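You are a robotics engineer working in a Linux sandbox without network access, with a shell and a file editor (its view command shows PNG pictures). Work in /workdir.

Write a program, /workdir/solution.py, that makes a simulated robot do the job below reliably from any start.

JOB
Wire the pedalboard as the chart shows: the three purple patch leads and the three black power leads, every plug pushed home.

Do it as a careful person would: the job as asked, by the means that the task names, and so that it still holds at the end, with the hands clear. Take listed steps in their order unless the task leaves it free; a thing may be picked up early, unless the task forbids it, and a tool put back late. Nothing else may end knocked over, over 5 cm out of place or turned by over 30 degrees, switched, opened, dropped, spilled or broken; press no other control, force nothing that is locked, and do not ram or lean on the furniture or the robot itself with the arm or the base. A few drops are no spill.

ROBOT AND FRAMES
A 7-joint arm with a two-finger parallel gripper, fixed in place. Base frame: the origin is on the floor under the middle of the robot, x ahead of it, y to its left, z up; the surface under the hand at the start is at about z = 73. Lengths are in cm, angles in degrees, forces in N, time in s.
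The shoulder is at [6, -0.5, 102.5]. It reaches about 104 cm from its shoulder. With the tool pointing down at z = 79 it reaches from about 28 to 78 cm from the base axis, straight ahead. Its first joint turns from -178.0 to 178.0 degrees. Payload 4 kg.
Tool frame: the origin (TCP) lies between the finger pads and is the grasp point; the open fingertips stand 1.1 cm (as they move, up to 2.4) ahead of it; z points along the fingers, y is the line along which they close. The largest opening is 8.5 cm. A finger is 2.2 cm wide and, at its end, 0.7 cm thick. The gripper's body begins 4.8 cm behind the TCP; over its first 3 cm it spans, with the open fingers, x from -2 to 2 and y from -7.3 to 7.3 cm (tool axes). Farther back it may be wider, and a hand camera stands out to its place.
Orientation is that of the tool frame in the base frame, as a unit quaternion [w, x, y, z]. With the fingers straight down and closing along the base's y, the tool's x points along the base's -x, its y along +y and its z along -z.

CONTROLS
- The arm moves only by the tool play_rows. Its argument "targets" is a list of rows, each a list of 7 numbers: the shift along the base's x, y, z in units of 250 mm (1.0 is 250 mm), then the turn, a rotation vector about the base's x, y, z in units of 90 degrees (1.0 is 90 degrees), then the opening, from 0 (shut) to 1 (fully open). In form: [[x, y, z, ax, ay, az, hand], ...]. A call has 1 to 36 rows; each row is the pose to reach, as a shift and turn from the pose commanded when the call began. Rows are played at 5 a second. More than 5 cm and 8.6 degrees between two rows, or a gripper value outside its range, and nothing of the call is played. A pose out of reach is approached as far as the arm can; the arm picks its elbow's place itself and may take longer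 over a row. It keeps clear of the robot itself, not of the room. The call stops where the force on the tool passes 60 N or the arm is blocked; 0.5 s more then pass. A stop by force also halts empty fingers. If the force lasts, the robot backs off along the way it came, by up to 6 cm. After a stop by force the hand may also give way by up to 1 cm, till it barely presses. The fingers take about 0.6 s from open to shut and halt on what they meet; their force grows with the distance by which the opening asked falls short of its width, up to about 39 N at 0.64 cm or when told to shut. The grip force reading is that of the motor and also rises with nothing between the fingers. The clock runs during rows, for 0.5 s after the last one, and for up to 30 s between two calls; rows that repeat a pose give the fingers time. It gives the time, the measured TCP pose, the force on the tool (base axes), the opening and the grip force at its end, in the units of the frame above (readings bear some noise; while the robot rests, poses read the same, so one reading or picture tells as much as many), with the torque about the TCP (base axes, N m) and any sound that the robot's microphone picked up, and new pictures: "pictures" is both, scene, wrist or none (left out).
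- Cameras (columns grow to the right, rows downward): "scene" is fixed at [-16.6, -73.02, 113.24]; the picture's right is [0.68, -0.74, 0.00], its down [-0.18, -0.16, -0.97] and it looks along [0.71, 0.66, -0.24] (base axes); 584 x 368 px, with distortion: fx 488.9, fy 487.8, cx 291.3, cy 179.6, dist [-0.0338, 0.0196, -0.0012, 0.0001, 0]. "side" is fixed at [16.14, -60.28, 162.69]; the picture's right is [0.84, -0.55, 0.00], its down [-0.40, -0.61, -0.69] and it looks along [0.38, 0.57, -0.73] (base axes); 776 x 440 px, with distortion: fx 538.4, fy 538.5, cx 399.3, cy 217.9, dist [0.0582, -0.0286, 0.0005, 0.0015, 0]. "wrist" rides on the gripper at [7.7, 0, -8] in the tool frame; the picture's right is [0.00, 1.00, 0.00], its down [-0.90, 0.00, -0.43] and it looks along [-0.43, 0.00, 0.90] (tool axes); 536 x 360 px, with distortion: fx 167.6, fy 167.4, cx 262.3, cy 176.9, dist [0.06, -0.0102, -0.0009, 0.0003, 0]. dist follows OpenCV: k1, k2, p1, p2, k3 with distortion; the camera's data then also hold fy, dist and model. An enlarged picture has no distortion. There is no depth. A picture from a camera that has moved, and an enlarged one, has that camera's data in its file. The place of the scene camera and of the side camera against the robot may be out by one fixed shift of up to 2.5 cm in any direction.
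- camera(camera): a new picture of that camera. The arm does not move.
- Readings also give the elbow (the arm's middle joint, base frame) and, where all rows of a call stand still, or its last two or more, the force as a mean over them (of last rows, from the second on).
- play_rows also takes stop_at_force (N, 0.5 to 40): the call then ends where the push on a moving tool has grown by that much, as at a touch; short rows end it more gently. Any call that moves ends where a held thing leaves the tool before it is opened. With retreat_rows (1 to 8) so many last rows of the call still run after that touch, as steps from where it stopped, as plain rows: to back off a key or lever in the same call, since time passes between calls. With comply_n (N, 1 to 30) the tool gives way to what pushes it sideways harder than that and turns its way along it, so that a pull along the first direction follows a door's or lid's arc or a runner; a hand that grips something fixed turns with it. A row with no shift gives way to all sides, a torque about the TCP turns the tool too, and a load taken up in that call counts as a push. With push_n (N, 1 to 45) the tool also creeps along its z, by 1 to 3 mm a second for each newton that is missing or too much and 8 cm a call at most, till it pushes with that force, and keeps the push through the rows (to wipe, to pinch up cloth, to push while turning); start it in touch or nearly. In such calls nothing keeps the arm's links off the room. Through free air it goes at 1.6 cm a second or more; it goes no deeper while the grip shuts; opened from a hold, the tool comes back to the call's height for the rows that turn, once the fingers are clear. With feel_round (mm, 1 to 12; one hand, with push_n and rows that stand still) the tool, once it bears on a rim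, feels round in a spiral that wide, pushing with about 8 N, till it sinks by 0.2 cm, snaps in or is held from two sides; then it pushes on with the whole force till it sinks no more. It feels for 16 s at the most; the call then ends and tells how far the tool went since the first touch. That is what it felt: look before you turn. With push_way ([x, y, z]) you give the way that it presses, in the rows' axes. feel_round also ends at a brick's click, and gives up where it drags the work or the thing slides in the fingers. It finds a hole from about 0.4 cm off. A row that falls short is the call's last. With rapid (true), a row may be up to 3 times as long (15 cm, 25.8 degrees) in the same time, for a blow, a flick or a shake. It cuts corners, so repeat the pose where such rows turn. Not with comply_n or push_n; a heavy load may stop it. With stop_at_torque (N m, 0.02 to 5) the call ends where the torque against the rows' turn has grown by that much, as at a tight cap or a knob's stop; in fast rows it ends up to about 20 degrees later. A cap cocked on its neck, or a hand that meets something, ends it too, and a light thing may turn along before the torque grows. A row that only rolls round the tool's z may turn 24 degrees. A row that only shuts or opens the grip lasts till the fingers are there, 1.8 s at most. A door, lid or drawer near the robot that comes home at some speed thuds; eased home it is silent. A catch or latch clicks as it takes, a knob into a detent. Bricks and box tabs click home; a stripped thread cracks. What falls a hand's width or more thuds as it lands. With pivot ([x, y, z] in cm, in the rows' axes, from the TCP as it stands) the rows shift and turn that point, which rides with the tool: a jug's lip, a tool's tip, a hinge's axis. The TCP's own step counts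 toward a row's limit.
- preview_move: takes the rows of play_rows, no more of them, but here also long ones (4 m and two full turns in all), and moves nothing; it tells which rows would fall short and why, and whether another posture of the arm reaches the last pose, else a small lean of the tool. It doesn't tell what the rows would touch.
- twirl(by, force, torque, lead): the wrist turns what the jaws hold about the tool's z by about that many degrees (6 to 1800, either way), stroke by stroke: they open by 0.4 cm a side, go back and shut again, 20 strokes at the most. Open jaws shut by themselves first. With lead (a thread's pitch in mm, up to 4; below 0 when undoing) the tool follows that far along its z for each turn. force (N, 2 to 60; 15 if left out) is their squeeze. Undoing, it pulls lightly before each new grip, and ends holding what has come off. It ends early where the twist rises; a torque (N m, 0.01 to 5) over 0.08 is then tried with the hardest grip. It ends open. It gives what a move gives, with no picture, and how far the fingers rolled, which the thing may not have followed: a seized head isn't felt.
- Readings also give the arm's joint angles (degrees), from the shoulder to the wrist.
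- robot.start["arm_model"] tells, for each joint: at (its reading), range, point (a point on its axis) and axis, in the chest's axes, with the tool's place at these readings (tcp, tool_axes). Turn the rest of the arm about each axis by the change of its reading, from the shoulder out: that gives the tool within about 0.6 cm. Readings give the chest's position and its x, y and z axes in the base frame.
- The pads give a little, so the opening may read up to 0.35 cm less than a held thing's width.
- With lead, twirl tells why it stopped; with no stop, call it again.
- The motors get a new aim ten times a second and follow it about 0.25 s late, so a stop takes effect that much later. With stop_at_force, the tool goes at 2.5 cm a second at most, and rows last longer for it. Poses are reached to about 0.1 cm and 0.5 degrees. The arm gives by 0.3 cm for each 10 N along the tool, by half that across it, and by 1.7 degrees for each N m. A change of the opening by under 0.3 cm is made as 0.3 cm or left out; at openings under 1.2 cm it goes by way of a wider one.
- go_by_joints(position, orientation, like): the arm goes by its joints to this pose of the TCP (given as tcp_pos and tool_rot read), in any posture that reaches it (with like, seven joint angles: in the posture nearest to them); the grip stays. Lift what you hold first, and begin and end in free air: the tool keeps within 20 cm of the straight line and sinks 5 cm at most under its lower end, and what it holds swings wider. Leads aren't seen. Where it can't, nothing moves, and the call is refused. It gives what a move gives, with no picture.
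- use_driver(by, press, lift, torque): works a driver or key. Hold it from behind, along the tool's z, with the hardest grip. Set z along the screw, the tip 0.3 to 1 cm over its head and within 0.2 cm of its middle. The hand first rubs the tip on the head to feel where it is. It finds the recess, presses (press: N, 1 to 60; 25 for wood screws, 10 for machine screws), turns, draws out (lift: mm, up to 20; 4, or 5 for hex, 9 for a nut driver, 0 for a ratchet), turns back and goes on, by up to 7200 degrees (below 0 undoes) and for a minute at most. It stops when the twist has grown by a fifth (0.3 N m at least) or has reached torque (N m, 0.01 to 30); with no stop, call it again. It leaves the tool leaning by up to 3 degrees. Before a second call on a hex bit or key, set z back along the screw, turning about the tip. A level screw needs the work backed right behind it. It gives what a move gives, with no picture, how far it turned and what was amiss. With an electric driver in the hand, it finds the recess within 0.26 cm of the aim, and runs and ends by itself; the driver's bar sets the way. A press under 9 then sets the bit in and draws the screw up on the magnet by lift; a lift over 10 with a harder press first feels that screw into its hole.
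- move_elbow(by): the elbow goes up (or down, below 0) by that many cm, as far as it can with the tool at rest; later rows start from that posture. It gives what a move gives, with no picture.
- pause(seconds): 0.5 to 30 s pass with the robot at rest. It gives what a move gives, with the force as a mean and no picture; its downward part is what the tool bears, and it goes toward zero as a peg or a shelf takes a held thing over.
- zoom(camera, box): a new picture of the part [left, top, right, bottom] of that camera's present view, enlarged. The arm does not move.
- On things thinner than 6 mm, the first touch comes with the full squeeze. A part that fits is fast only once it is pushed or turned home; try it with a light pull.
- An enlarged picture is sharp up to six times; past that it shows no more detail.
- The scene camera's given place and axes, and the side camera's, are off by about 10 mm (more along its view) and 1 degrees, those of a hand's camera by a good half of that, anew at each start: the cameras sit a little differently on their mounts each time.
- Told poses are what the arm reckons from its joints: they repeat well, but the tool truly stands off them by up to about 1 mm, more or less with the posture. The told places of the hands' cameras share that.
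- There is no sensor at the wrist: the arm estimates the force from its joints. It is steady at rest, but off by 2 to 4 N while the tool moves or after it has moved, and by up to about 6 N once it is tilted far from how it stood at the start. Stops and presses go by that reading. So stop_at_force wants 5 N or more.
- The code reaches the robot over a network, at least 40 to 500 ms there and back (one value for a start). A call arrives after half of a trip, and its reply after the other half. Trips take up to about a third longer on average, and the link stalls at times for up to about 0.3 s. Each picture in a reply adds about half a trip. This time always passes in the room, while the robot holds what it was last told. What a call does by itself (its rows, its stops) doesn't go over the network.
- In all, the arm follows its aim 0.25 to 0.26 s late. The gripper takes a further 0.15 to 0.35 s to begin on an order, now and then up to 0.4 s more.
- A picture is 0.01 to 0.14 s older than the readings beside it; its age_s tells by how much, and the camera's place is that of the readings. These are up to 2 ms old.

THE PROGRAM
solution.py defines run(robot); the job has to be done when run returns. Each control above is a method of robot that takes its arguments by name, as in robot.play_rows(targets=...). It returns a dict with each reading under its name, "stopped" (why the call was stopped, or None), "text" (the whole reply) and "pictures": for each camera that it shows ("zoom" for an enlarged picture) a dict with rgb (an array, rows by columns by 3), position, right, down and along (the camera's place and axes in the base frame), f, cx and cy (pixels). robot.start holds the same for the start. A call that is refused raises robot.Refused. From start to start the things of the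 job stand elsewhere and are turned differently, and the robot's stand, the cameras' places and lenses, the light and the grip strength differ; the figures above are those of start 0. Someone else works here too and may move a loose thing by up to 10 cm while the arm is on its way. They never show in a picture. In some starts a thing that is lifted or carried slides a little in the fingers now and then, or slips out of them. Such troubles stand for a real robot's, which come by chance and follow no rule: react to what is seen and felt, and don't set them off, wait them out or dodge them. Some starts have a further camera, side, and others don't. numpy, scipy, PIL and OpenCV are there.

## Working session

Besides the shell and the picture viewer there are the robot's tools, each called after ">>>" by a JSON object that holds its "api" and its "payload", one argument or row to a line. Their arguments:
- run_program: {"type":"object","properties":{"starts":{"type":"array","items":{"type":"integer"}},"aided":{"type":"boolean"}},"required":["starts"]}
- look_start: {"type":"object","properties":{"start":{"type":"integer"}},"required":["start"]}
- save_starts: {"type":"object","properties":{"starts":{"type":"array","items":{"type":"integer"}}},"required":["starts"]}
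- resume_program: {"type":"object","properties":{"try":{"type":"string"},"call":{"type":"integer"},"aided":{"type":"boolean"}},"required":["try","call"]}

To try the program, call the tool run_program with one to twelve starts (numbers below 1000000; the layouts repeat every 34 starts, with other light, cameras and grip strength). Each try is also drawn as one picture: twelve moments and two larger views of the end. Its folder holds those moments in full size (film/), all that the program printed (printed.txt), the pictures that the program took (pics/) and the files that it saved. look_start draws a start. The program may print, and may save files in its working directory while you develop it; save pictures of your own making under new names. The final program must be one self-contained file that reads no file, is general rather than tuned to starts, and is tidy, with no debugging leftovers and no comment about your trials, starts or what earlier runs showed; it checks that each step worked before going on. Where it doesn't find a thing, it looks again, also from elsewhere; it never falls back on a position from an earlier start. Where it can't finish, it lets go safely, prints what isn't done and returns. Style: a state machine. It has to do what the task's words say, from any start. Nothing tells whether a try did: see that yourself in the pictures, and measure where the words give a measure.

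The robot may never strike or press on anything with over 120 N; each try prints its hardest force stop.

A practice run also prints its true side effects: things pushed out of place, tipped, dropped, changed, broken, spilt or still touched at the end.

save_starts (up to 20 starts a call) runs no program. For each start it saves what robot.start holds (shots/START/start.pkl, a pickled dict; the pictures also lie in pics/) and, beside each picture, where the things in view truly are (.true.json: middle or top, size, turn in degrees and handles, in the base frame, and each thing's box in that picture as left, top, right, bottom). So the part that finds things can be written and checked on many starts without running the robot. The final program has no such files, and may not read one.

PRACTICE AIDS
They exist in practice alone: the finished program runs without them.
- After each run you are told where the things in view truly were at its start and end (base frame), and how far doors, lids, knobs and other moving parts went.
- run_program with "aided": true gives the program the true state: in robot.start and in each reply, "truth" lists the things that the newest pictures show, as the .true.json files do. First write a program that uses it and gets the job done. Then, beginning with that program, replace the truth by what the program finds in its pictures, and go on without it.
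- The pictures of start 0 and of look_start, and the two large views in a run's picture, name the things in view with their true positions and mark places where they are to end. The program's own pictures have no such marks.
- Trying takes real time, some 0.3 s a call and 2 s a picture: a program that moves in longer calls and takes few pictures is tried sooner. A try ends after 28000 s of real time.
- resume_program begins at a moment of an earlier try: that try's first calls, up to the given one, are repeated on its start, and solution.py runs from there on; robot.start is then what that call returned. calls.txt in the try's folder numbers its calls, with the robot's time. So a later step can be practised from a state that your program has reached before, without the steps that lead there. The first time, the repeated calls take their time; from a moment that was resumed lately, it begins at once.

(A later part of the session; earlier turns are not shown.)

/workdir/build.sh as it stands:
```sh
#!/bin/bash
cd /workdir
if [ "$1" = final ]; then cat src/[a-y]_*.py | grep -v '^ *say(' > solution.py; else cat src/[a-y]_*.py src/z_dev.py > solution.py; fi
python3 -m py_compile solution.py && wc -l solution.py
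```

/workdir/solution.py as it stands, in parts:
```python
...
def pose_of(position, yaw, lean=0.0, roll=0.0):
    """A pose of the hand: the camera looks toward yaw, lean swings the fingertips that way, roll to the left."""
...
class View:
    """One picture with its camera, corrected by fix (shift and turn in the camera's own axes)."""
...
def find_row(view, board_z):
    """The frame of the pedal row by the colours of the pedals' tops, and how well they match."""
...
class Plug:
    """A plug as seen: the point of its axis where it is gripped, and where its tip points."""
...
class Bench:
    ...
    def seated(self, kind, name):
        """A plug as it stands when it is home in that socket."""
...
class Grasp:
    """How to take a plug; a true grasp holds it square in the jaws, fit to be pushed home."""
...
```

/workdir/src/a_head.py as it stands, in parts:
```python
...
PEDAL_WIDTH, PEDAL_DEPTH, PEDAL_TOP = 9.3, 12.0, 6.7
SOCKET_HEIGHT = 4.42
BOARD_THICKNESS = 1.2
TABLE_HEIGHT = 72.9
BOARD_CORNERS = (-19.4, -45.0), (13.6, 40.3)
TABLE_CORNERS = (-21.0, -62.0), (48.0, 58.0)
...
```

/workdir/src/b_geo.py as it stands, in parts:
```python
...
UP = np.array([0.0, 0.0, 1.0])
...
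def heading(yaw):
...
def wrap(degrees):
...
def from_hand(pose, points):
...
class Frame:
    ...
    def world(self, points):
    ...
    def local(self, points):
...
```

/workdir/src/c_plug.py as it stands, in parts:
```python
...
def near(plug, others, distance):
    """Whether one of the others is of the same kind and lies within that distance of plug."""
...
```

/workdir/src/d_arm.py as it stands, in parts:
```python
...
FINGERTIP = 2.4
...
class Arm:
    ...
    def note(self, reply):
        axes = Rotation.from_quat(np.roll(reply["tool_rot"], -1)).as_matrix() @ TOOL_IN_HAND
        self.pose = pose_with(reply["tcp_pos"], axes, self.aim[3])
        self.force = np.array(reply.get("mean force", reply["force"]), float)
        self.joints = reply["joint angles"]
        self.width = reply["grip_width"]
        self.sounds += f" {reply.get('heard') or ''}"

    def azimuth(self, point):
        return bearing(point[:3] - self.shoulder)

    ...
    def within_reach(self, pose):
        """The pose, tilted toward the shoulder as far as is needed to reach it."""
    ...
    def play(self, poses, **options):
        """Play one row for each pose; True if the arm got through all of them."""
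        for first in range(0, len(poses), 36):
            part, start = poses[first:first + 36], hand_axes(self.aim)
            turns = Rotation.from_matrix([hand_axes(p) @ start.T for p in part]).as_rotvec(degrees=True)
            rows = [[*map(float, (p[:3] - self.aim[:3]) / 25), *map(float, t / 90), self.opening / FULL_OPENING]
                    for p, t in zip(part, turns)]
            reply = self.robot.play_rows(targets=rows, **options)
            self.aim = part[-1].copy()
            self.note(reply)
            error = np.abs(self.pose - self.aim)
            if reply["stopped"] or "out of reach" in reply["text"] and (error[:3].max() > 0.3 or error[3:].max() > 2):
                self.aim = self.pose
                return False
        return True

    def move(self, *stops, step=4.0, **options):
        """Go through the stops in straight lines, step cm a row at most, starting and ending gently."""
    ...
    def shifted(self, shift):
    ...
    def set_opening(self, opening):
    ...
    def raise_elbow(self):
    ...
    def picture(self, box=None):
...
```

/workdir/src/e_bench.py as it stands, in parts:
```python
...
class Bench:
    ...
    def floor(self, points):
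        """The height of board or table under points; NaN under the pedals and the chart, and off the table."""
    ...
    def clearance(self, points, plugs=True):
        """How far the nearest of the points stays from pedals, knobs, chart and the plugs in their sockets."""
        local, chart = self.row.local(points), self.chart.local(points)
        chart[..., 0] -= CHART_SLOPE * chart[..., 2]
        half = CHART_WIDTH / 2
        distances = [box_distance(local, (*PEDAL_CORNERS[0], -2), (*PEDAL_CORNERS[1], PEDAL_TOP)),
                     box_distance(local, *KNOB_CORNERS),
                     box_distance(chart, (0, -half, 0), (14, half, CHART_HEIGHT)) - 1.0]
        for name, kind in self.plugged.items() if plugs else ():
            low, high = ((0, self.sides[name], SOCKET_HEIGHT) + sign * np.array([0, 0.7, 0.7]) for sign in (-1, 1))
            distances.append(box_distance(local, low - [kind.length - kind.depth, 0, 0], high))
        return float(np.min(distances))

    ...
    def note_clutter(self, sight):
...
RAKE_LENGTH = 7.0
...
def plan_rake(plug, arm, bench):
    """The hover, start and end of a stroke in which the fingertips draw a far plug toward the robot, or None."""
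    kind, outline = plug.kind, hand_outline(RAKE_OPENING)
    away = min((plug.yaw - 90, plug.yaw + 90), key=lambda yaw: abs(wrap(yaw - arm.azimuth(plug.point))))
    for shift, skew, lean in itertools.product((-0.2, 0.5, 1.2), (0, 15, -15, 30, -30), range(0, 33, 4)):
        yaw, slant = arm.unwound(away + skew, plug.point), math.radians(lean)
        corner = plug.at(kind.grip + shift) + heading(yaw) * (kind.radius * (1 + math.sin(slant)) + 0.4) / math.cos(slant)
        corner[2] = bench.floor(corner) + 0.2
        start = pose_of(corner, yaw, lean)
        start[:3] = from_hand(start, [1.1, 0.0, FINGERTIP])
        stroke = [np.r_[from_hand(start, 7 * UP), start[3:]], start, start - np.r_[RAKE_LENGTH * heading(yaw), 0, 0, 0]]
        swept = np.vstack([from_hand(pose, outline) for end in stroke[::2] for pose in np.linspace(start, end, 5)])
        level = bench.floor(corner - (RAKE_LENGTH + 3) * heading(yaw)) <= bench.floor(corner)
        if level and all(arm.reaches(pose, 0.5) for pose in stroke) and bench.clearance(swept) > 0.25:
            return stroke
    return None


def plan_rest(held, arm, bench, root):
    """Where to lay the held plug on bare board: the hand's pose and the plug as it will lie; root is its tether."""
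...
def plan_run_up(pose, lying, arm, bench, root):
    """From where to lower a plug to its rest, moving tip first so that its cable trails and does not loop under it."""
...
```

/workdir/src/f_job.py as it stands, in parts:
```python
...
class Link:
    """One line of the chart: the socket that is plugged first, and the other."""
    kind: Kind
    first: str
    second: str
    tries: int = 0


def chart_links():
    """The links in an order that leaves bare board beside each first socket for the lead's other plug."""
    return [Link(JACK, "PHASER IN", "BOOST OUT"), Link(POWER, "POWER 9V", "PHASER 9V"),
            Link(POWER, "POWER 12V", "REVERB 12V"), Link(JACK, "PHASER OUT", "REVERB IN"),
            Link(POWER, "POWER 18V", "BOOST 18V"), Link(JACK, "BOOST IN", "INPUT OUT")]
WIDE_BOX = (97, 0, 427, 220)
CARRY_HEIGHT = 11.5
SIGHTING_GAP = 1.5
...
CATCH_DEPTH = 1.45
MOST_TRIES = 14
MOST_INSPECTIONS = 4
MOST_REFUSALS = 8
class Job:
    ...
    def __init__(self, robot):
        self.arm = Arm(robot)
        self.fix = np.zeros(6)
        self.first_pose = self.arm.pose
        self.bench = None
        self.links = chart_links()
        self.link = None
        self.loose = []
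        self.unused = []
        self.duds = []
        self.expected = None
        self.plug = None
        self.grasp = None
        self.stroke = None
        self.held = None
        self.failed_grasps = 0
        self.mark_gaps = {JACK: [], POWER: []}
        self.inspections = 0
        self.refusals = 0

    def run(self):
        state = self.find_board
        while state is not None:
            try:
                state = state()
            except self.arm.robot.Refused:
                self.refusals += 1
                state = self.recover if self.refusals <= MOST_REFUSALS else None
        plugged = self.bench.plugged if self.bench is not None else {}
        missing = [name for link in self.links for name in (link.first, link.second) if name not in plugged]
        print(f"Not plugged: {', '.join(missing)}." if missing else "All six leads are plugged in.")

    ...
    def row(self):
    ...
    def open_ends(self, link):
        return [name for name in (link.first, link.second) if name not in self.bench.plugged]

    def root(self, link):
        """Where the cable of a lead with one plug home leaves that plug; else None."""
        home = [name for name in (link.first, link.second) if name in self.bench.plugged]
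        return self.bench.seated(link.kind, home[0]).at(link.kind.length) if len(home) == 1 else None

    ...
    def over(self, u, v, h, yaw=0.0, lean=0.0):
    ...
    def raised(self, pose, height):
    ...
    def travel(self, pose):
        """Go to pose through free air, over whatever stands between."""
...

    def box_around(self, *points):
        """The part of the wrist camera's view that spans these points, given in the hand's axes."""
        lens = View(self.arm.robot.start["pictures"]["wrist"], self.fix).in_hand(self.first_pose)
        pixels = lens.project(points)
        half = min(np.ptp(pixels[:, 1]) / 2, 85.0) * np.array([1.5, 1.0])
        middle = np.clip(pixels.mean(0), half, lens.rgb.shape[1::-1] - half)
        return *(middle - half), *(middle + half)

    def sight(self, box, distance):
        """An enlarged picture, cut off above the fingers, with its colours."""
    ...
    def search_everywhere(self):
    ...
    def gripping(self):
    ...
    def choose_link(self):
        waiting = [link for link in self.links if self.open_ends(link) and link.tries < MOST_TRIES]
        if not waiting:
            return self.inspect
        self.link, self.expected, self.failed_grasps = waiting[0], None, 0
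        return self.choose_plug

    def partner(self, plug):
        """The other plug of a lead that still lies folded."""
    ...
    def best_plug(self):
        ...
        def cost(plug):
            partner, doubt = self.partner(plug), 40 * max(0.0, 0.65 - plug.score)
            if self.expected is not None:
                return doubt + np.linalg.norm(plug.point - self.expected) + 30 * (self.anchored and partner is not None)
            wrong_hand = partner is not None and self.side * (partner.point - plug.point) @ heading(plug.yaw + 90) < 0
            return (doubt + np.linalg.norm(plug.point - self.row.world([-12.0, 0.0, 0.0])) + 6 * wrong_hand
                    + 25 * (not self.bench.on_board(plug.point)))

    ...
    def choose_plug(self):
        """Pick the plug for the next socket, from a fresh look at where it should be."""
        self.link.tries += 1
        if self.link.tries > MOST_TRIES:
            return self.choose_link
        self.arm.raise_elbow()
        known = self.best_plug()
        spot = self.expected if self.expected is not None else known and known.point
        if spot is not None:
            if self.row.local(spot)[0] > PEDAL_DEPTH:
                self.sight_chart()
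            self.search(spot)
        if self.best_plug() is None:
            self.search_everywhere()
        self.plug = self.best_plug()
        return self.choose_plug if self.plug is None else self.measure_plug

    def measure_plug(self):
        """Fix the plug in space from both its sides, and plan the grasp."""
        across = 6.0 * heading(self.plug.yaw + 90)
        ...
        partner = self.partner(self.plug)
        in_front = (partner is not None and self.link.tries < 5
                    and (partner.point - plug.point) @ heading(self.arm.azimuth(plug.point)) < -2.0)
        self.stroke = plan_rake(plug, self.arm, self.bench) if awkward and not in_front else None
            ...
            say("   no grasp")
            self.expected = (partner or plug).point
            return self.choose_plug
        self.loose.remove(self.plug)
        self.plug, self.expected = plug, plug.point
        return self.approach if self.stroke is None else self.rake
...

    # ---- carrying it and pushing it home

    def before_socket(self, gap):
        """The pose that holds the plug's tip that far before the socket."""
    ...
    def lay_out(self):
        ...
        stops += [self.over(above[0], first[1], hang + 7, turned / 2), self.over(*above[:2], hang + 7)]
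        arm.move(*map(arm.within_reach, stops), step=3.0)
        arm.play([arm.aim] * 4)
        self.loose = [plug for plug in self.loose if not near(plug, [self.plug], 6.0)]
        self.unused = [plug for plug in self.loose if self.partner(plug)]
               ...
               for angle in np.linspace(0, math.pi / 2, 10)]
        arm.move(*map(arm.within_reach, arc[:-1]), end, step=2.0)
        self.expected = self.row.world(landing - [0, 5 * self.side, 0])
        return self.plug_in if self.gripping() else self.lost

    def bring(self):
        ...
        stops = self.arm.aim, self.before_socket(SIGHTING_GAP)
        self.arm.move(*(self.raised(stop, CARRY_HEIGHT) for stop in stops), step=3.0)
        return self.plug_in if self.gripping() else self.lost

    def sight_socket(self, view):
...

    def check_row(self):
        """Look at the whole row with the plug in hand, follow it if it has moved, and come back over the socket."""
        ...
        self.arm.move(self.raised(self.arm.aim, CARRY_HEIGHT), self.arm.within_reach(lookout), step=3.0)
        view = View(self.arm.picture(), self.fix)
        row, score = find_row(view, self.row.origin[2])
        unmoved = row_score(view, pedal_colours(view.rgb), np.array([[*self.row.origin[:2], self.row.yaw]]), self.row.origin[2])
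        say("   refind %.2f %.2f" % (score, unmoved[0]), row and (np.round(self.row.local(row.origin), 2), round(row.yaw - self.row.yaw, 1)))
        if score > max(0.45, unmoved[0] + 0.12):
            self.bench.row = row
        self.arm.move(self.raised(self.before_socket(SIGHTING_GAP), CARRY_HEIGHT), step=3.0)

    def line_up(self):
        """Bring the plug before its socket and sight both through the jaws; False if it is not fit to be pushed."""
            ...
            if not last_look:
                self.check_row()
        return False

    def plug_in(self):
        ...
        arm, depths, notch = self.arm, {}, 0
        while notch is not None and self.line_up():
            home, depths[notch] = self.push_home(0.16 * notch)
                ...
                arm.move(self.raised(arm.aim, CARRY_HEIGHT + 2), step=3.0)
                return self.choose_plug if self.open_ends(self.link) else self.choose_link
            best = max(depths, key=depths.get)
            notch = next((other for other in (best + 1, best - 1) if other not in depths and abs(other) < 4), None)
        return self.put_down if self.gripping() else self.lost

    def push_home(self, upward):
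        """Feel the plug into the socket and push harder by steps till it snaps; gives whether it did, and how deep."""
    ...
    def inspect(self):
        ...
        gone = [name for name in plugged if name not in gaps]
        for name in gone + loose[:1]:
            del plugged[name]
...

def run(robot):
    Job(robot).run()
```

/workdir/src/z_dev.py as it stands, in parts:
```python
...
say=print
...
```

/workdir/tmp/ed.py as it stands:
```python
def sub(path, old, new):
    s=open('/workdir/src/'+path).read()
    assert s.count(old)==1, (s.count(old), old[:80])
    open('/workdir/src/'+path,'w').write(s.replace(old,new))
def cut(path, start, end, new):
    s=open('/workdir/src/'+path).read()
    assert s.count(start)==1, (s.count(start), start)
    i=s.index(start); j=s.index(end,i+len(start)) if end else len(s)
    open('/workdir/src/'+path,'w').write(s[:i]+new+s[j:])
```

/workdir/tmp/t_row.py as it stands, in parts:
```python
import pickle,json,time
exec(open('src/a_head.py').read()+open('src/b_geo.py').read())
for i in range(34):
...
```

```bash
cd /workdir && grep -B6 -A6 lost runs/014_start5/notes.txt | cut -c1-170; cat > tmp/e1.py <<'EOF'
import sys; sys.path.insert(0,'tmp')
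from ed import *
# arm: remember whether the last call was stopped
sub('d_arm.py','''        self.width = reply["grip_width"]
''','''        self.width = reply["grip_width"]
        self.halted = bool(reply.get("stopped"))
''')
sub('d_arm.py','''            if reply["stopped"] or "out of reach"''','''            if self.halted or "out of reach"''')
# seated plugs with the stiff start of their cables
sub('e_bench.py','''low - [kind.length - kind.depth, 0, 0], high''','''low - [kind.length - kind.depth + CABLE_STUB, 0, 0], high''')
sub('a_head.py','''SOCKET_HEIGHT = 4.42
''','''SOCKET_HEIGHT = 4.42
CABLE_STUB = 2.0
''')
sub('e_bench.py','''        level = bench.floor(corner - (RAKE_LENGTH + 3) * heading(yaw)) <= bench.floor(corner)
        if level and all(''','''        goal = corner - (RAKE_LENGTH + 3) * heading(yaw)
        safe = bench.floor(goal) <= bench.floor(corner) and bench.row.local(goal)[0] > TABLE_CORNERS[0][0] + 8
        if safe and all(''')

J='f_job.py'
sub(J,'''MOST_TRIES = 14
''','''MOST_TRIES = 20
MOST_TRIES_FOR_A_PLUG = 5
''')
sub(J,'''        self.held = None
        self.failed_grasps = 0
        self.mark_gaps''','''        self.held = None
        self.trail = []
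        self.disorder = False
        self.tries = 0
        self.failed_grasps = 0
        self.mark_gaps''')
sub(J,'''    def box_around(self, *points):''','''    def carry(self, *stops, step=3.0):
        """Move the held plug, slowly and feeling for a pull once leads lie in disorder; False if lost or caught."""
        arm, guard = self.arm, {"stop_at_force": 12} if self.disorder else {}
        for leg in [[stop] for stop in stops] if self.disorder else [stops]:
            self.trail.append(arm.aim)
            arm.move(*leg, step=step, **guard)
            if arm.halted or not self.gripping():
                return False
            self.trail += leg
        return True

    def box_around(self, *points):''')
sub(J,'''        self.link, self.expected, self.failed_grasps = waiting[0], None, 0
''','''        self.link, self.expected, self.tries, self.failed_grasps = waiting[0], None, 0, 0
''')
sub(J,'''            partner, doubt = self.partner(plug), 40 * max(0.0, 0.65 - plug.score)
''','''            partner = self.partner(plug)
            doubt = 40 * max(0.0, 0.65 - plug.score) + 30 * sum(near(plug, [dud], 1.5) for dud in self.duds)
''')
cut(J,'''        self.link.tries += 1
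        if self.link.tries > MOST_TRIES:''','''        known = self.best_plug()''','''        if not self.open_ends(self.link) or self.link.tries >= MOST_TRIES:
            return self.choose_link
        self.link.tries += 1
        self.tries += 1
        self.arm.raise_elbow()
        if self.tries % 4 == 0:
            self.follow_row()
        if self.anchored and self.tries > MOST_TRIES_FOR_A_PLUG:
            return functools.partial(self.draw_out, next(name for name in self.link.ends if name != self.socket))
''')
sub(J,'''        if self.best_plug() is None:
            self.search_everywhere()
        self.plug = self.best_plug()
        return self.choose_plug if self.plug is None else self.measure_plug
''','''        if self.best_plug() is None or near(self.best_plug(), self.duds, 1.5):
            self.search_everywhere()
        self.plug = self.best_plug()
        if self.plug is None:
            self.duds.clear()
            return self.choose_plug
        return self.measure_plug
''')
sub(J,'''        in_front = (partner is not None and self.link.tries < 5
''','''        in_front = (partner is not None and self.tries < 5
''')
sub(J,'''            self.expected = (partner or plug).point
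''','''            self.expected = (partner or plug).point
            if partner is None and not self.anchored:
                self.duds.append(self.plug)
''')
sub(J,'''    tries: int = 0

''','''    tries: int = 0

    @property
    def ends(self):
        return self.first, self.second

''')
sub(J,'for name in (link.first, link.second) if name not in plugged]','for name in link.ends if name not in plugged]')
sub(J,'return [name for name in (link.first, link.second) if name not in self.bench.plugged]','return [name for name in link.ends if name not in self.bench.plugged]')
sub(J,'home = [name for name in (link.first, link.second) if','home = [name for name in link.ends if')
cut(J,'''        self.failed_grasps = 0
        arm.move(grasp.hover)
        if not self.gripping():''','''    # ---- carrying it and pushing it home''','''        self.trail = [arm.aim]
        arm.move(grasp.pose + 0.2 * (grasp.hover - grasp.pose)) if self.disorder else None
        if not self.carry(grasp.hover, step=4.0):
            return self.put_back
        if not grasp.true:
            return self.put_down
        return self.bring if self.anchored else self.lay_out

    def put_down(self):
        """Lay the held plug on bare board, where it can be taken true."""
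        arm = self.arm
        if not self.carry(self.raised(arm.aim, CARRY_HEIGHT + 1)):
            return self.put_back
        self.bench.note_clutter(self.sight(WIDE_BOX, 22.0))
        pose, lying = plan_rest(self.held, arm, self.bench, self.root(self.link))
        start = plan_run_up(pose, lying, arm, self.bench, self.root(self.link))
        say("   put down", np.round(self.row.local(lying.point)), round(wrap(lying.yaw - self.row.yaw)), "back %.0f" % np.linalg.norm((start - pose)[:2]))
        if not self.carry(self.raised(start, CARRY_HEIGHT + 1), start, pose + np.r_[1.5 * UP, 0, 0, 0], step=2.5):
            return self.put_back
        arm.move(pose, step=0.5, stop_at_force=10)
        arm.set_opening(2.8)
        arm.move(self.raised(arm.aim, CARRY_HEIGHT))
        self.held, self.expected, self.failed_grasps = None, lying.point, 0
        return self.choose_plug

    def put_back(self):
        """Take a plug whose lead is caught back the way it came, and let go of it."""
        arm, self.disorder = self.arm, True
        if not self.gripping():
            return self.lost
        say("   caught", arm.force)
        arm.move(*self.trail[::-1], step=2.0, stop_at_force=20)
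        arm.set_opening(self.grasp.opening)
        arm.move(np.r_[from_hand(arm.aim, 9 * UP), arm.aim[3:]])
        self.held, self.expected = None, self.plug.point
        self.failed_grasps += 1
        return self.choose_plug

    def lost(self):
        """The plug has left the jaws."""
        say("   lost", self.arm.width)
        self.expected = self.row.world([*self.row.local(self.arm.pose[:3])[:2] - [5.0, 0.0], 0.0])
        self.held, self.disorder = None, True
        self.arm.move(self.raised(self.arm.aim, 16))
        self.arm.set_opening(3.0)
        return self.choose_plug

''')
EOF
```

```text
[230 504s]    socket [ 0.02 -0.01]
[232 509s]    stop 1.85
[233 512s]    press 2.98 10 5 snap
[243 529s] POWER 18V plug [ 21.6 -29.5  -0.6] 75 free 0.65 -18 score 0.67 0.79 PROPPED
[248 544s]    grasp False [20.  0. -7.] short 0.03 width 1.01
[251 547s]    put down [  9. -32.   1.] 65
[252 552s]    lost 0.84
[261 570s] POWER 18V plug [  8.6 -30.5   0.6] 110 free 0.12 -1 score 0.65 0.68 
[266 584s]    grasp True [-0.  0.  0.] short -0.02 width 1.15
[268 586s]    in hand 0.14 d-0.10 y0.10 (0.9 1.0) 1.15
[274 610s]    in hand 0.07 d-0.05 y-0.03 (0.5 1.1) 1.12
[274 610s]    socket [-0.02 -0.  ]
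[276 614s]    stop 0.33
```

```bash
cd /workdir && cp -r src tmp/src_before_recovery && cat >> tmp/e1.py <<'EOF'
sub(J,'''        arm.move(grasp.pose + 0.2 * (grasp.hover - grasp.pose)) if self.disorder else None
''','')
sub(J,'''            if arm.halted or not self.gripping():
''','''            if arm.halted or arm.empty:
''')
sub('d_arm.py','''    def azimuth(self, point):''','''    @property
    def empty(self):
        return self.width < 0.15

    def azimuth(self, point):''')
sub(J,'''        if not self.gripping():
            return self.lost
        say("   caught"''','''        if arm.empty:
            return self.lost
        say("   caught"''')
sub(J,'''        self.held, self.disorder = None, True
        self.arm.move(self.raised(self.arm.aim, 16))
        self.arm.set_opening(3.0)
''','''        self.held, self.failed_grasps = None, 0
        self.arm.opening = 0.0
        self.arm.move(self.raised(self.arm.aim, 16))
''')
sub(J,'''        arm.move(*map(arm.within_reach, stops), step=3.0)
        arm.play([arm.aim] * 4)
''','''        if not self.carry(*map(arm.within_reach, stops)):
            return self.put_back
        arm.play([arm.aim] * 4)
''')
sub(J,'''        if not self.gripping():
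            return self.lost
        arc = ''','''        arc = ''')
sub(J,'''        arm.move(*map(arm.within_reach, arc[:-1]), end, step=2.0)
        self.expected = self.row.world(landing - [0, 5 * self.side, 0])
        return self.plug_in if self.gripping() else self.lost
''','''        self.expected = self.row.world(landing - [0, 5 * self.side, 0])
        return self.plug_in if self.carry(*map(arm.within_reach, arc[:-1]), end, step=2.0) else self.put_back
''')
sub(J,'''        self.arm.move(*(self.raised(stop, CARRY_HEIGHT) for stop in stops), step=3.0)
        return self.plug_in if self.gripping() else self.lost
''','''        return self.plug_in if self.carry(*(self.raised(stop, CARRY_HEIGHT) for stop in stops)) else self.put_back
''')
cut(J,'''    def check_row(self):''','''        view = View(self.arm.picture(), self.fix)
        row, score = find_row(view, self.row.origin[2])
        unmoved''','''    def follow_row(self):
        """Look at the whole row, and follow it if it has been moved."""
        self.arm.move(self.raised(self.arm.aim, CARRY_HEIGHT), step=3.0)
        self.travel(self.arm.within_reach(self.over(-3.0, 0.3 * self.bench.sides[self.socket] - 3.0, 22.0, lean=15.0)))
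''')
sub(J,'''            self.bench.row = row
        self.arm.move(self.raised(self.before_socket(SIGHTING_GAP), CARRY_HEIGHT), step=3.0)
''','''            self.bench.row = row
''')
sub(J,'''                self.check_row()
''','''                self.follow_row()
                self.arm.move(self.raised(self.before_socket(SIGHTING_GAP), CARRY_HEIGHT), step=3.0)
''')
sub(J,'''        while notch is not None and self.line_up():''','''        while notch is not None and self.gripping() and self.line_up():''')
sub(J,'''                self.held = None
                arm.set_opening(arm.width + 0.7)''','''                self.held, self.tries, self.failed_grasps = None, 0, 0
                arm.set_opening(arm.width + 0.7)''')
sub(J,'''                return self.choose_plug if self.open_ends(self.link) else self.choose_link
''','''                return self.choose_plug
''')
sub(J,'''        return self.put_down if self.gripping() else self.lost

    def push_home''','''        return self.put_down

    def push_home''')
cut(J,'''        for name in gone + loose[:1]:''','''def run(robot):''','''        last = self.inspections >= MOST_INSPECTIONS
        for name in gone + loose * last:
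            del plugged[name]
        if last or not (gone or loose):
            return self.finish
        if not loose:
            return self.choose_link
        self.link = next(link for link in self.links if loose[0] in link.ends)
        return functools.partial(self.draw_out, loose[0], gaps[loose[0]])

    def draw_out(self, name, gap=0.0):
        """Take the plug out of that socket, when it stands out by gap or its lead has to be laid out anew."""
        arm, kind = self.arm, self.link.kind
        self.plug, self.tries = self.bench.seated(kind, name), 0
        held = Plug(kind, (0.7 - FINGERTIP) * UP, 0.0)
        pose = pose_of(self.plug.point - gap * self.plug.axis - held.point, self.row.yaw)
        self.grasp = Grasp(pose, 2 * kind.radius + 0.7, held, True)
        arm.opening = self.grasp.opening
        if self.travel(self.raised(pose, CARRY_HEIGHT)) and arm.move(pose, step=0.5, stop_at_force=12):
            arm.set_opening(0.0)
        say("   draw out", name, arm.width)
        if not self.gripping():
            arm.set_opening(self.grasp.opening)
            arm.move(self.raised(arm.aim, CARRY_HEIGHT))
            return self.choose_plug
        arm.move(arm.shifted(-(kind.depth + 1.0) * self.plug.axis), step=0.3)
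        del self.bench.plugged[name]
        self.held, self.trail = held, []
        return self.bring if self.anchored else self.lay_out

    def recover(self):
        """Go on after the robot has refused a call, or give up when that keeps happening."""
        self.arm.aim = self.arm.pose
        if self.held is not None:
            return self.put_down
        if self.refusals > MOST_REFUSALS - 2:
            return self.finish
        return self.find_board if self.link is None else self.choose_link

    def finish(self):
        """Draw the hand clear."""
        if self.bench is not None:
            self.arm.move(self.raised(self.arm.aim, 28))


''')
EOF
python3 tmp/e1.py && ./build.sh && sed -n '/def choose_plug/,/def measure_plug/p' src/f_job.py && cat tmp/hook.py tmp/plan.py >> solution.py
```

```text
1559 solution.py
    def choose_plug(self):
        """Pick the plug for the next socket, from a fresh look at where it should be."""
        if not self.open_ends(self.link) or self.link.tries >= MOST_TRIES:
            return self.choose_link
        self.link.tries += 1
        self.tries += 1
        self.arm.raise_elbow()
        if self.tries % 4 == 0:
            self.follow_row()
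        if self.anchored and self.tries > MOST_TRIES_FOR_A_PLUG:
            return functools.partial(self.draw_out, next(name for name in self.link.ends if name != self.socket))
        known = self.best_plug()
        spot = self.expected if self.expected is not None else known and known.point
        if spot is not None:
            if self.row.local(spot)[0] > PEDAL_DEPTH:
                self.sight_chart()
            self.search(spot)
        if self.best_plug() is None or near(self.best_plug(), self.duds, 1.5):
            self.search_everywhere()
        self.plug = self.best_plug()
        if self.plug is None:
            self.duds.clear()
            return self.choose_plug
        return self.measure_plug

    def measure_plug(self):
```

>>> {"api": "run_program", "payload": {
  "starts": [23,24,26,27,28,30,31,33]
}}

```text
start 23: the program ran to its end; ended at 1008 s after 500 calls; force stops 0; side effects: none; picture: runs/020_start23/film.png
truly, at the start (base frame, cm): purple patch lead middle [31.5, 79.4, 73.3]; purple jack plug middle [41.3, 74.2, 73.6], turned -129.0 degrees; purple jack plug middle [38.6, 71.0, 73.6], turned -129.0 degrees; purple patch lead middle [14.5, 59.4, 74.5]; purple jack plug middle [20.6, 68.5, 74.8], turned -45.0 degrees; purple jack plug middle [23.6, 65.5, 74.8], turned -45.0 degrees; purple patch lead middle [17.6, 42.0, 74.5]; purple jack plug middle [26.7, 35.9, 74.8], turned -135.0 degrees; purple jack plug middle [23.8, 32.9, 74.8], turned -135.0 degrees; black power lead middle [44.6, 15.1, 74.5]; black power plug middle [35.2, 21.5, 74.8], turned 45.0 degrees; black power plug middle [38.1, 24.5, 74.8], turned 45.0 degrees; black power lead middle [84.7, 26.0, 73.3]; black power plug middle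 [74.1, 30.1, 73.6], turned 58.0 degrees; black power plug middle [76.3, 33.7, 73.6], turned 58.0 degrees; black power lead middle [61.7, 13.3, 74.5]
truly, at the end (base frame, cm): purple patch lead middle [19.3, 44.6, 76.4]; purple jack plug middle [24.9, 53.6, 78.5], turned -45.0 degrees; purple jack plug middle [28.4, 50.2, 78.5], turned -45.0 degrees; purple patch lead middle [42.4, 21.3, 76.8]; purple jack plug middle [48.2, 30.4, 78.5], turned -45.0 degrees; purple jack plug middle [51.3, 27.3, 78.5], turned -45.0 degrees; purple patch lead middle [31.6, 33.5, 76.4]; purple jack plug middle [32.8, 45.8, 78.5], turned -45.0 degrees; purple jack plug middle [43.8, 34.8, 78.5], turned -45.0 degrees; black power lead middle [33.0, 29.7, 76.2]; black power plug middle [35.6, 42.0, 78.5], turned -45.0 degrees; black power plug middle [45.5, 32.1, 78.5], turned -46.0 degrees; black power lead middle [27.2, 35.6, 76.6]; black power plug middle [30.1, 47.5, 78.5], turned -45.0 degrees; black power plug middle [40.0, 37.6, 78.5], turned -45.0 degrees; black power lead middle [38.7, 25.4, 76.6]
[501 1008s] All six leads are plugged in.

start 24: the program ran to its end; ended at 1164 s after 531 calls; force stops 0; side effects: none; picture: runs/020_start24/film.png
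truly, at the start (base frame, cm): purple patch lead middle [66.5, 39.3, 73.3]; purple jack plug middle [72.2, 29.9, 73.6], turned -160.0 degrees; purple jack plug middle [68.2, 28.4, 73.6], turned -160.0 degrees; purple patch lead middle [44.4, 29.3, 74.5]; purple jack plug middle [55.2, 31.4, 74.8], turned -90.0 degrees; purple jack plug middle [55.2, 27.2, 74.8], turned -90.0 degrees; purple patch lead middle [34.3, 14.9, 74.5]; purple jack plug middle [36.4, 4.1, 74.8], turned 180.0 degrees; purple jack plug middle [32.2, 4.1, 74.8], turned 180.0 degrees; black power lead middle [34.3, -23.3, 74.5]; black power plug middle [32.2, -12.0, 74.8], turned 0.0 degrees; black power plug middle [36.4, -12.0, 74.8], turned 0.0 degrees; black power lead middle [65.6, -41.5, 73.3]; black power plug middle [66.9, -30.1, 73.6], turned -17.0 degrees; black power plug middle [70.9, -31.4, 73.6], turned -17.0 degrees; black power lead middle [45.0, -36.7, 74.5]
truly, at the end (base frame, cm): purple patch lead middle [37.4, 15.1, 76.5]; purple jack plug middle [47.8, 17.8, 78.5], turned -90.0 degrees; purple jack plug middle [47.7, 12.9, 78.5], turned -90.0 degrees; purple patch lead middle [37.0, -17.1, 76.7]; purple jack plug middle [47.6, -15.0, 78.5], turned -90.0 degrees; purple jack plug middle [47.5, -19.5, 78.5], turned -90.0 degrees; purple patch lead middle [39.1, -1.1, 77.1]; purple jack plug middle [47.6, -8.8, 78.5], turned 90.0 degrees; purple jack plug middle [47.7, 6.7, 78.5], turned -90.0 degrees; black power lead middle [36.5, -4.3, 76.3]; black power plug middle [47.0, 2.0, 78.5], turned -90.0 degrees; black power plug middle [46.9, -11.9, 78.5], turned -91.0 degrees; black power lead middle [36.7, 1.8, 77.1]; black power plug middle [47.0, 9.8, 78.5], turned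 91.0 degrees; black power plug middle [47.0, -4.1, 78.5], turned 90.0 degrees; black power lead middle [37.4, -11.7, 76.6]
[532 1164s] All six leads are plugged in.

start 26: the program ran to its end; ended at 1703 s after 915 calls; force stops 0; side effects: none; picture: runs/020_start26/film.png
truly, at the start (base frame, cm): purple patch lead middle [66.3, 29.0, 73.3]; purple jack plug middle [68.6, 18.2, 73.6], turned -179.0 degrees; purple jack plug middle [64.4, 18.2, 73.6], turned -179.0 degrees; purple patch lead middle [43.0, 13.5, 74.5]; purple jack plug middle [53.8, 15.6, 74.8], turned -90.0 degrees; purple jack plug middle [53.8, 11.4, 74.8], turned -90.0 degrees; purple patch lead middle [33.0, -0.9, 74.5]; purple jack plug middle [35.1, -11.7, 74.8], turned 180.0 degrees; purple jack plug middle [30.9, -11.7, 74.8], turned -180.0 degrees; black power lead middle [33.0, -39.1, 74.5]; black power plug middle [30.9, -27.9, 74.8], turned 0.0 degrees; black power plug middle [35.1, -27.9, 74.8], turned 0.0 degrees; black power lead middle [63.4, -49.1, 73.3]; black power plug middle [64.1, -37.6, 73.6], turned -17.0 degrees; black power plug middle [68.1, -38.9, 73.6], turned -17.0 degrees; black power lead middle [43.8, -52.5, 74.5]
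truly, at the end (base frame, cm): purple patch lead middle [66.3, 29.0, 73.3]; purple jack plug middle [68.6, 18.2, 73.6], turned -179.0 degrees; purple jack plug middle [64.4, 18.2, 73.6], turned -179.0 degrees; purple patch lead middle [40.9, -33.7, 76.5]; purple jack plug middle [51.0, -31.5, 78.5], turned -86.0 degrees; purple jack plug middle [51.3, -35.9, 78.5], turned -86.0 degrees; purple patch lead middle [40.3, -18.3, 76.4]; purple jack plug middle [49.4, -9.8, 78.5], turned -86.0 degrees; purple jack plug middle [50.4, -25.3, 78.5], turned -86.0 degrees; black power lead middle [40.2, -22.3, 76.5]; black power plug middle [50.0, -28.5, 78.5], turned -88.0 degrees; black power plug middle [49.0, -14.5, 78.5], turned -85.0 degrees; black power lead middle [68.2, -49.0, 73.3]; black power plug middle [65.7, -37.3, 73.6], turned 4.0 degrees; black power plug middle [68.2, -38.4, 73.6], turned 6.0 degrees; black power lead middle [40.2, -27.0, 75.7]
ts=rows, **options)
  File "solution.py", line 1583, in play_rows
    return raw(**k)
  File "solution.py", line 1542, in call
    if rep.get('time_s',0)>_LIMIT: raise RuntimeError('dev time limit')
                                   ^^^^^^^^^^^^^^^^^^^^^^^^^^^^^^^^^^^^
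RuntimeError: dev time limit

start 27: the program ran to its end; ended at 1700 s after 854 calls; force stops 0; side effects: pedal power5 a is still touched; pedal power5 lead is still touched; picture: runs/020_start27/film.png
truly, at the start (base frame, cm): purple patch lead middle [27.8, 80.0, 73.3]; purple jack plug middle [36.4, 73.1, 73.6], turned -139.0 degrees; purple jack plug middle [33.2, 70.4, 73.6], turned -139.0 degrees; purple patch lead middle [9.5, 58.3, 74.5]; purple jack plug middle [15.6, 67.5, 74.8], turned -45.0 degrees; purple jack plug middle [18.6, 64.6, 74.8], turned -45.0 degrees; purple patch lead middle [12.8, 41.0, 74.5]; purple jack plug middle [21.9, 35.0, 74.8], turned -135.0 degrees; purple jack plug middle [19.0, 32.0, 74.8], turned -135.0 degrees; black power lead middle [39.9, 14.3, 74.5]; black power plug middle [30.5, 20.6, 74.8], turned 45.0 degrees; black power plug middle [33.4, 23.6, 74.8], turned 45.0 degrees; black power lead middle [81.5, 26.5, 73.3]; black power plug middle [71.3, 31.6, 73.6], turned 53.0 degrees; black power plug middle [73.8, 34.9, 73.6], turned 53.0 degrees; black power lead middle [57.1, 12.5, 74.5]
truly, at the end (base frame, cm): purple patch lead middle [27.8, 80.0, 73.3]; purple jack plug middle [36.4, 73.1, 73.6], turned -139.0 degrees; purple jack plug middle [33.2, 70.4, 73.6], turned -139.0 degrees; purple patch lead middle [9.5, 58.3, 74.5]; purple jack plug middle [15.6, 67.5, 74.8], turned -45.0 degrees; purple jack plug middle [18.6, 64.6, 74.8], turned -45.0 degrees; purple patch lead middle [26.7, 32.7, 76.4]; purple jack plug middle [27.9, 44.9, 78.5], turned -45.0 degrees; purple jack plug middle [39.0, 33.9, 78.5], turned -45.0 degrees; black power lead middle [28.3, 28.8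, 76.2]; black power plug middle [30.8, 41.0, 78.5], turned -44.0 degrees; black power plug middle [40.7, 31.2, 78.5], turned -46.0 degrees; black power lead middle [81.5, 26.5, 73.3]; black power plug middle [71.3, 31.6, 73.6], turned 53.0 degrees; black power plug middle [73.8, 34.9, 73.6], turned 53.0 degrees; black power lead middle [27.7, 30.9, 76.7]
 self.note(self.robot.pause(seconds=0.5))
              ~~~~~~~~~~~~~~~~^^^^^^^^^^^^^
  File "solution.py", line 1542, in call
    if rep.get('time_s',0)>_LIMIT: raise RuntimeError('dev time limit')
                                   ^^^^^^^^^^^^^^^^^^^^^^^^^^^^^^^^^^^^
RuntimeError: dev time limit

start 28: the program ran to its end; ended at 1701 s after 840 calls; force stops 0; side effects: none; picture: runs/020_start28/film.png
truly, at the start (base frame, cm): purple patch lead middle [73.3, 38.8, 73.3]; purple jack plug middle [73.3, 27.8, 73.6], turned 169.0 degrees; purple jack plug middle [69.2, 28.6, 73.6], turned 169.0 degrees; purple patch lead middle [43.6, 26.0, 74.5]; purple jack plug middle [54.4, 28.0, 74.8], turned -91.0 degrees; purple jack plug middle [54.4, 23.8, 74.8], turned -90.0 degrees; purple patch lead middle [33.4, 11.6, 74.5]; purple jack plug middle [35.5, 0.8, 74.8], turned 179.0 degrees; purple jack plug middle [31.3, 0.8, 74.8], turned 180.0 degrees; black power lead middle [33.1, -26.5, 74.5]; black power plug middle [31.1, -15.3, 74.8], turned -1.0 degrees; black power plug middle [35.3, -15.4, 74.8], turned 0.0 degrees; black power lead middle [66.9, -40.8, 73.3]; black power plug middle [63.7, -29.8, 73.6], turned 6.0 degrees; black power plug middle [67.9, -29.4, 73.6], turned 6.0 degrees; black power lead middle [43.8, -40.0, 74.5]
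truly, at the end (base frame, cm): purple patch lead middle [73.3, 38.8, 73.3]; purple jack plug middle [73.3, 27.8, 73.6], turned 169.0 degrees; purple jack plug middle [69.2, 28.6, 73.6], turned 169.0 degrees; purple patch lead middle [22.6, -21.6, 72.9]; purple jack plug middle [31.6, -22.3, 74.8], turned 43.0 degrees; purple jack plug middle [29.6, -29.5, 74.8], turned -107.0 degrees; purple patch lead middle [32.2, -5.4, 76.4]; purple jack plug middle [42.5, 1.4, 78.5], turned -96.0 degrees; purple jack plug middle [40.9, -14.1, 78.5], turned -96.0 degrees; black power lead middle [30.4, -8.9, 75.8]; black power plug middle [41.3, -3.2, 78.5], turned -96.0 degrees; black power plug middle [40.0, -17.1, 78.5], turned -97.0 degrees; black power lead middle [66.9, -40.8, 73.3]; black power plug middle [63.7, -29.8, 73.6], turned 6.0 degrees; black power plug middle [67.9, -29.4, 73.6], turned 6.0 degrees; black power lead middle [28.2, -14.4, 75.5]
ts=rows, **options)
  File "solution.py", line 1583, in play_rows
    return raw(**k)
  File "solution.py", line 1542, in call
    if rep.get('time_s',0)>_LIMIT: raise RuntimeError('dev time limit')
                                   ^^^^^^^^^^^^^^^^^^^^^^^^^^^^^^^^^^^^
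RuntimeError: dev time limit

start 30: the program ran to its end; ended at 986 s after 521 calls; force stops 0; side effects: none; picture: runs/020_start30/film.png
truly, at the start (base frame, cm): purple patch lead middle [64.8, 46.0, 73.3]; purple jack plug middle [69.4, 36.0, 73.6], turned -167.0 degrees; purple jack plug middle [65.3, 35.0, 73.6], turned -166.0 degrees; purple patch lead middle [42.8, 35.0, 74.5]; purple jack plug middle [53.6, 37.3, 74.8], turned -89.0 degrees; purple jack plug middle [53.6, 33.1, 74.8], turned -89.0 degrees; purple patch lead middle [32.9, 20.5, 74.5]; purple jack plug middle [35.2, 9.7, 74.8], turned -179.0 degrees; purple jack plug middle [31.0, 9.6, 74.8], turned -179.0 degrees; black power lead middle [33.4, -17.7, 74.5]; black power plug middle [31.2, -6.5, 74.8], turned 1.0 degrees; black power plug middle [35.4, -6.4, 74.8], turned 1.0 degrees; black power lead middle [67.1, -33.0, 73.3]; black power plug middle [68.8, -21.7, 73.6], turned -20.0 degrees; black power plug middle [72.8, -23.1, 73.6], turned -20.0 degrees; black power lead middle [44.4, -30.9, 74.5]
truly, at the end (base frame, cm): purple patch lead middle [36.0, 20.7, 76.5]; purple jack plug middle [46.3, 23.6, 78.5], turned -90.0 degrees; purple jack plug middle [46.4, 18.7, 78.5], turned -89.0 degrees; purple patch lead middle [36.2, -11.5, 76.4]; purple jack plug middle [46.6, -9.3, 78.5], turned -90.0 degrees; purple jack plug middle [46.6, -13.7, 78.5], turned -89.0 degrees; purple patch lead middle [36.9, 4.6, 76.4]; purple jack plug middle [46.4, 12.5, 78.5], turned -89.0 degrees; purple jack plug middle [46.6, -3.1, 78.5], turned -90.0 degrees; black power lead middle [35.3, 0.9, 76.4]; black power plug middle [45.8, 7.8, 78.5], turned -89.0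 degrees; black power plug middle [46.0, -6.2, 78.5], turned -90.0 degrees; black power lead middle [35.6, 9.1, 77.0]; black power plug middle [45.9, 1.6, 78.5], turned -90.0 degrees; black power plug middle [45.7, 15.6, 78.5], turned 90.0 degrees; black power lead middle [36.3, -6.0, 76.9]
[522 986s] All six leads are plugged in.

start 31: the program ran to its end; ended at 831 s after 457 calls; force stops 0; side effects: none; picture: runs/020_start31/film.png
truly, at the start (base frame, cm): purple patch lead middle [28.6, 80.1, 73.3]; purple jack plug middle [38.7, 75.6, 73.6], turned -125.0 degrees; purple jack plug middle [36.3, 72.2, 73.6], turned -125.0 degrees; purple patch lead middle [10.1, 58.4, 74.5]; purple jack plug middle [16.3, 67.6, 74.8], turned -45.0 degrees; purple jack plug middle [19.2, 64.6, 74.8], turned -45.0 degrees; purple patch lead middle [13.3, 41.1, 74.5]; purple jack plug middle [22.4, 35.0, 74.8], turned -135.0 degrees; purple jack plug middle [19.4, 32.0, 74.8], turned -135.0 degrees; black power lead middle [40.3, 14.2, 74.5]; black power plug middle [30.8, 20.6, 74.8], turned 45.0 degrees; black power plug middle [33.8, 23.6, 74.8], turned 45.0 degrees; black power lead middle [84.4, 25.2, 73.3]; black power plug middle [72.9, 25.4, 73.6], turned 78.0 degrees; black power plug middle [73.8, 29.5, 73.6], turned 78.0 degrees; black power lead middle [57.4, 12.3, 74.5]
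truly, at the end (base frame, cm): purple patch lead middle [17.9, 42.1, 77.2]; purple jack plug middle [20.6, 52.7, 78.5], turned 135.0 degrees; purple jack plug middle [24.0, 49.2, 78.5], turned 135.0 degrees; purple patch lead middle [37.8, 20.6, 76.8]; purple jack plug middle [43.9, 29.4, 78.5], turned -45.0 degrees; purple jack plug middle [47.0, 26.3, 78.5], turned -45.0 degrees; purple patch lead middle [27.1, 32.5, 76.4]; purple jack plug middle [28.4, 44.8, 78.5], turned -45.0 degrees; purple jack plug middle [39.4, 33.8, 78.5], turned -45.0 degrees; black power lead middle [28.7, 28.8, 76.2]; black power plug middle [31.3, 41.0, 78.5], turned -45.0 degrees; black power plug middle [41.2, 31.1, 78.5], turned -46.0 degrees; black power lead middle [23.3, 34.0, 76.4]; black power plug middle [25.8, 46.5, 78.5], turned -45.0 degrees; black power plug middle [35.6, 36.6, 78.5], turned -46.0 degrees; black power lead middle [34.3, 24.5, 76.5]
[458 831s] All six leads are plugged in.

start 33: the program ran to its end; ended at 958 s after 541 calls; force stops 0; side effects: none; picture: runs/020_start33/film.png
truly, at the start (base frame, cm): purple patch lead middle [65.5, 55.1, 73.3]; purple jack plug middle [69.7, 44.9, 73.6], turned -169.0 degrees; purple jack plug middle [65.6, 44.1, 73.6], turned -169.0 degrees; purple patch lead middle [42.8, 49.9, 74.5]; purple jack plug middle [53.6, 52.0, 74.8], turned -90.0 degrees; purple jack plug middle [53.6, 47.8, 74.8], turned -90.0 degrees; purple patch lead middle [32.8, 35.4, 74.5]; purple jack plug middle [34.9, 24.6, 74.8], turned 180.0 degrees; purple jack plug middle [30.7, 24.6, 74.8], turned -180.0 degrees; black power lead middle [32.9, -2.7, 74.5]; black power plug middle [30.7, 8.5, 74.8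], turned 0.0 degrees; black power plug middle [34.9, 8.5, 74.8], turned 0.0 degrees; black power lead middle [72.8, -22.6, 73.3]; black power plug middle [64.2, -15.1, 73.6], turned 38.0 degrees; black power plug middle [67.6, -12.5, 73.6], turned 38.0 degrees; black power lead middle [43.7, -16.1, 74.5]
truly, at the end (base frame, cm): purple patch lead middle [34.6, 34.3, 75.8]; purple jack plug middle [43.2, 39.3, 74.9], turned -87.0 degrees; purple jack plug middle [46.1, 33.5, 78.5], turned -90.0 degrees; purple patch lead middle [35.7, 3.7, 76.6]; purple jack plug middle [46.2, 5.5, 78.5], turned -90.0 degrees; purple jack plug middle [46.2, 1.1, 78.5], turned -90.0 degrees; purple patch lead middle [36.6, 19.5, 76.4]; purple jack plug middle [46.2, 27.3, 78.5], turned -90.0 degrees; purple jack plug middle [46.2, 11.7, 78.5], turned -90.0 degrees; black power lead middle [35.0, 15.9, 76.3]; black power plug middle [45.5, 22.6, 78.5], turned -90.0 degrees; black power plug middle [45.5, 8.6, 78.5], turned -91.0 degrees; black power lead middle [34.9, 23.4, 76.7]; black power plug middle [45.5, 30.4, 78.5], turned -90.0 degrees; black power plug middle [45.5, 16.4, 78.5], turned -90.0 degrees; black power lead middle [36.0, 8.9, 76.5]
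[542 958s] Not plugged: INPUT OUT.
```

```bash
cd /workdir && python3 tmp/odd.py 020 27 | cut -c1-2500; echo; python3 tmp/odd.py 020 33 | cut -c1-2500
```

```text
== 020_start27 c83 FAULT ('drop', 'bring', 'BOOST OUT', 1, 0.95) | c85 heard thud | c86 lost 0.0 | c98 grasp False [-20. 0. 0.] short 0.01 width 1.27 | c101 put down [-8. 10. 1.] 17 back 11 | c204 POWER 12V plug [ 7.7 -33.5 0.6] -1 free 0.20 -3 score 0.64 0.69 | c213 FAULT ('drop', 'lay_out', 'POWER 12V', 2, 0.9) | c215 heard thud | c216 lost 0.0 | c224 POWER 12V plug [ 1.9 -33.6 0.6] -70 free 0.01 0 score 0.56 0.56 | c250 in hand 0.08 d0.15 y-0.02 (0.6 0.6) 1.08 | c250 NO SOCKET | c253 refind 0.55 0.43 (array([-1.74, 0.12, 0. ]), np.float64(3.7)) | c257 in hand -0.02 d0.13 y-0.02 (0.6 0.6) 1.08 | c257 NO SOCKET | c262 MISS POWER 12V | c266 in hand 0.04 d0.10 y0.00 (0.6 0.7) 1.08 | c266 NO SOCKET | c269 refind 0.53 0.53 (array([ 0.17, -0.01, 0. ]), np.float64(-0.2)) | c273 in hand -0.06 d0.11 y-0.02 (0.6 0.6) 1.08 | c273 NO SOCKET | c278 MISS POWER 12V | c282 in hand -0.08 d0.44 y-0.10 (0.6 0.6) 1.08 | c282 NO SOCKET | c285 refind 0.54 0.54 (array([ 0.17, -0.01, 0. ]), np.float64(-0.2)) | c289 in hand -0.01 d0.90 y-0.30 (0.6 0.6) 1.08 | c291 put down [-8. 11. 1.] -15 back 11 | c303 POWER 12V plug [-7.1 12.7 0.6] 17 free 0.00 -2 score 0.67 0.67 | c308 grasp False [ 0. 10. 0.] short -0.03 width 1.12 | c311 put down [-7. 18. 1.] 17 back 11 | c321 refind 0.53 0.52 (array([1.08, 0.28, 0. ]), np.float64(-3.0)) | c327 POWER 12V plug [-7.7 18.9 0.6] -5 free 0.00 0 score 0.59 0.59 | c353 in hand 0.03 d0.45 y-0.02 (1.0 0.9) 1.08 | c353 NO SOCKET | c356 refind 0.53 0.53 (array([ 0.18, -0.01, 0. ]), np.float64(-0.3)) | c360 in hand 0.01 d0.01 y0.02 (0.9 0.7) 1.08 | c360 NO SOCKET | c365 MISS POWER 12V | c369 NO SOCKET |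 c372 refind 0.53 0.53 (array([0.09, 0.08, 0. ]), np.float64(-0.2)) | c376 in hand -0.01 d0.01 y-0.02 (0.9 0.7) 1.08 | c376 NO SOCKET | c381 MISS POWER 12V | c385 NO SOCKET | c388 refind 0.53 0.53 (array([ 0.18, -0.01, 0. ]), np.float64(-0.3)) | c392 in hand -0.01 d0.01 y-0.01 (0.9 0.7) 1.08 | c392 NO SOCKET | c397 MISS POWER 12V | c401 NO SOCKET | c404 refind 0.53 0.53 (array([0.09, 0.08, 0. ]), np.float64(-0.2)) | c408 in hand 0.01 d-0.00 y0.00 (0.9 0.7) 1.08 | c408 NO SOCKET | c413 MISS POWER 12V | c416 put down [-11. 7. 1.] 0 back 11 | c428 POWER 12V plug [-11.7 6.9 0.6] 1 free 0.37 -9 score 0.55 0.75 PROPPED | c454 in hand -0.06 d0.17 y0.02 (0.9 1.1) 1.12 | c454 NO SOCKET | c457 refind 0.53 0.53 (array([0.26, 0.07, 0. ]), np.float64(-0.5)) | c461 in hand 0.02 d-0.03 y-0.02 (0.9 0.7) 1.12 | c461 NO SOCKET | c466 MISS POWER 12V | c470 in hand 0.03 d-

== 020_start33 c83 FAULT ('refuse', 'bring', 'BOOST OUT', 1, 0) | c85 put down [-9. 1. 1.] 47 back 11 | c117 FAULT ('refuse', 'measure_plug', 'POWER 9V', 1, 0) | c138 in hand 0.18 d-0.20 y-0.02 (1.0 1.1) 1.08 | c302 in hand 0.16 d-0.19 y-0.02 (1.0 1.1) 1.08 | c325 FAULT ('drop', 'line_up', 'BOOST 18V', 1, 0.5) | c331 refind 0.67 0.60 (array([-1.66, 0.15, 0. ]), np.float64(3.1)) | c335 in hand 0.99 d-0.57 y-0.10 (0.1 0.5) 0.0 | c336 lost 0.0 | c343 BOOST 18V plug [-2.8 10.9 0.6] 26 free 0.03 -3 score 0.69 0.70 | c343 no grasp | c349 BOOST 18V plug [-2.8 10.9 0.6] 26 free -0.02 -3 score 0.69 0.69 | c349 no grasp | c352 refind 0.67 0.60 (array([-1.28, 0.27, 0. ]), np.float64(2.1)) | c358 BOOST 18V plug [-2.8 10.9 0.6] 26 free 0.01 -3 score 0.69 0.69 | c358 no grasp | c364 BOOST 18V plug [-2.8 10.9 0.6] 25 free 0.01 -2 score 0.69 0.70 | c364 no grasp | c367 draw out POWER 18V 1.12 | c368 heard pop | c431 grasp False [0. 0. 7.]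 short -0.03 width 1.33 | c434 put down [ 7. 29. 1.] -63 back 0 | c498 FAULT ('short', '', 'INPUT OUT', 0, 0.0) | c504 seat INPUT OUT 3.07 0.21 0.91 | c511 draw out INPUT OUT 0.0 | c515 seat INPUT OUT 3.07 0.23 0.91 | c522 draw out INPUT OUT 0.0 | c526 seat INPUT OUT 3.08 0.22 0.91 | c533 draw out INPUT OUT 0.0 | c537 seat INPUT OUT 3.07 0.21 0.91 | c542 Not plugged: INPUT OUT.
```

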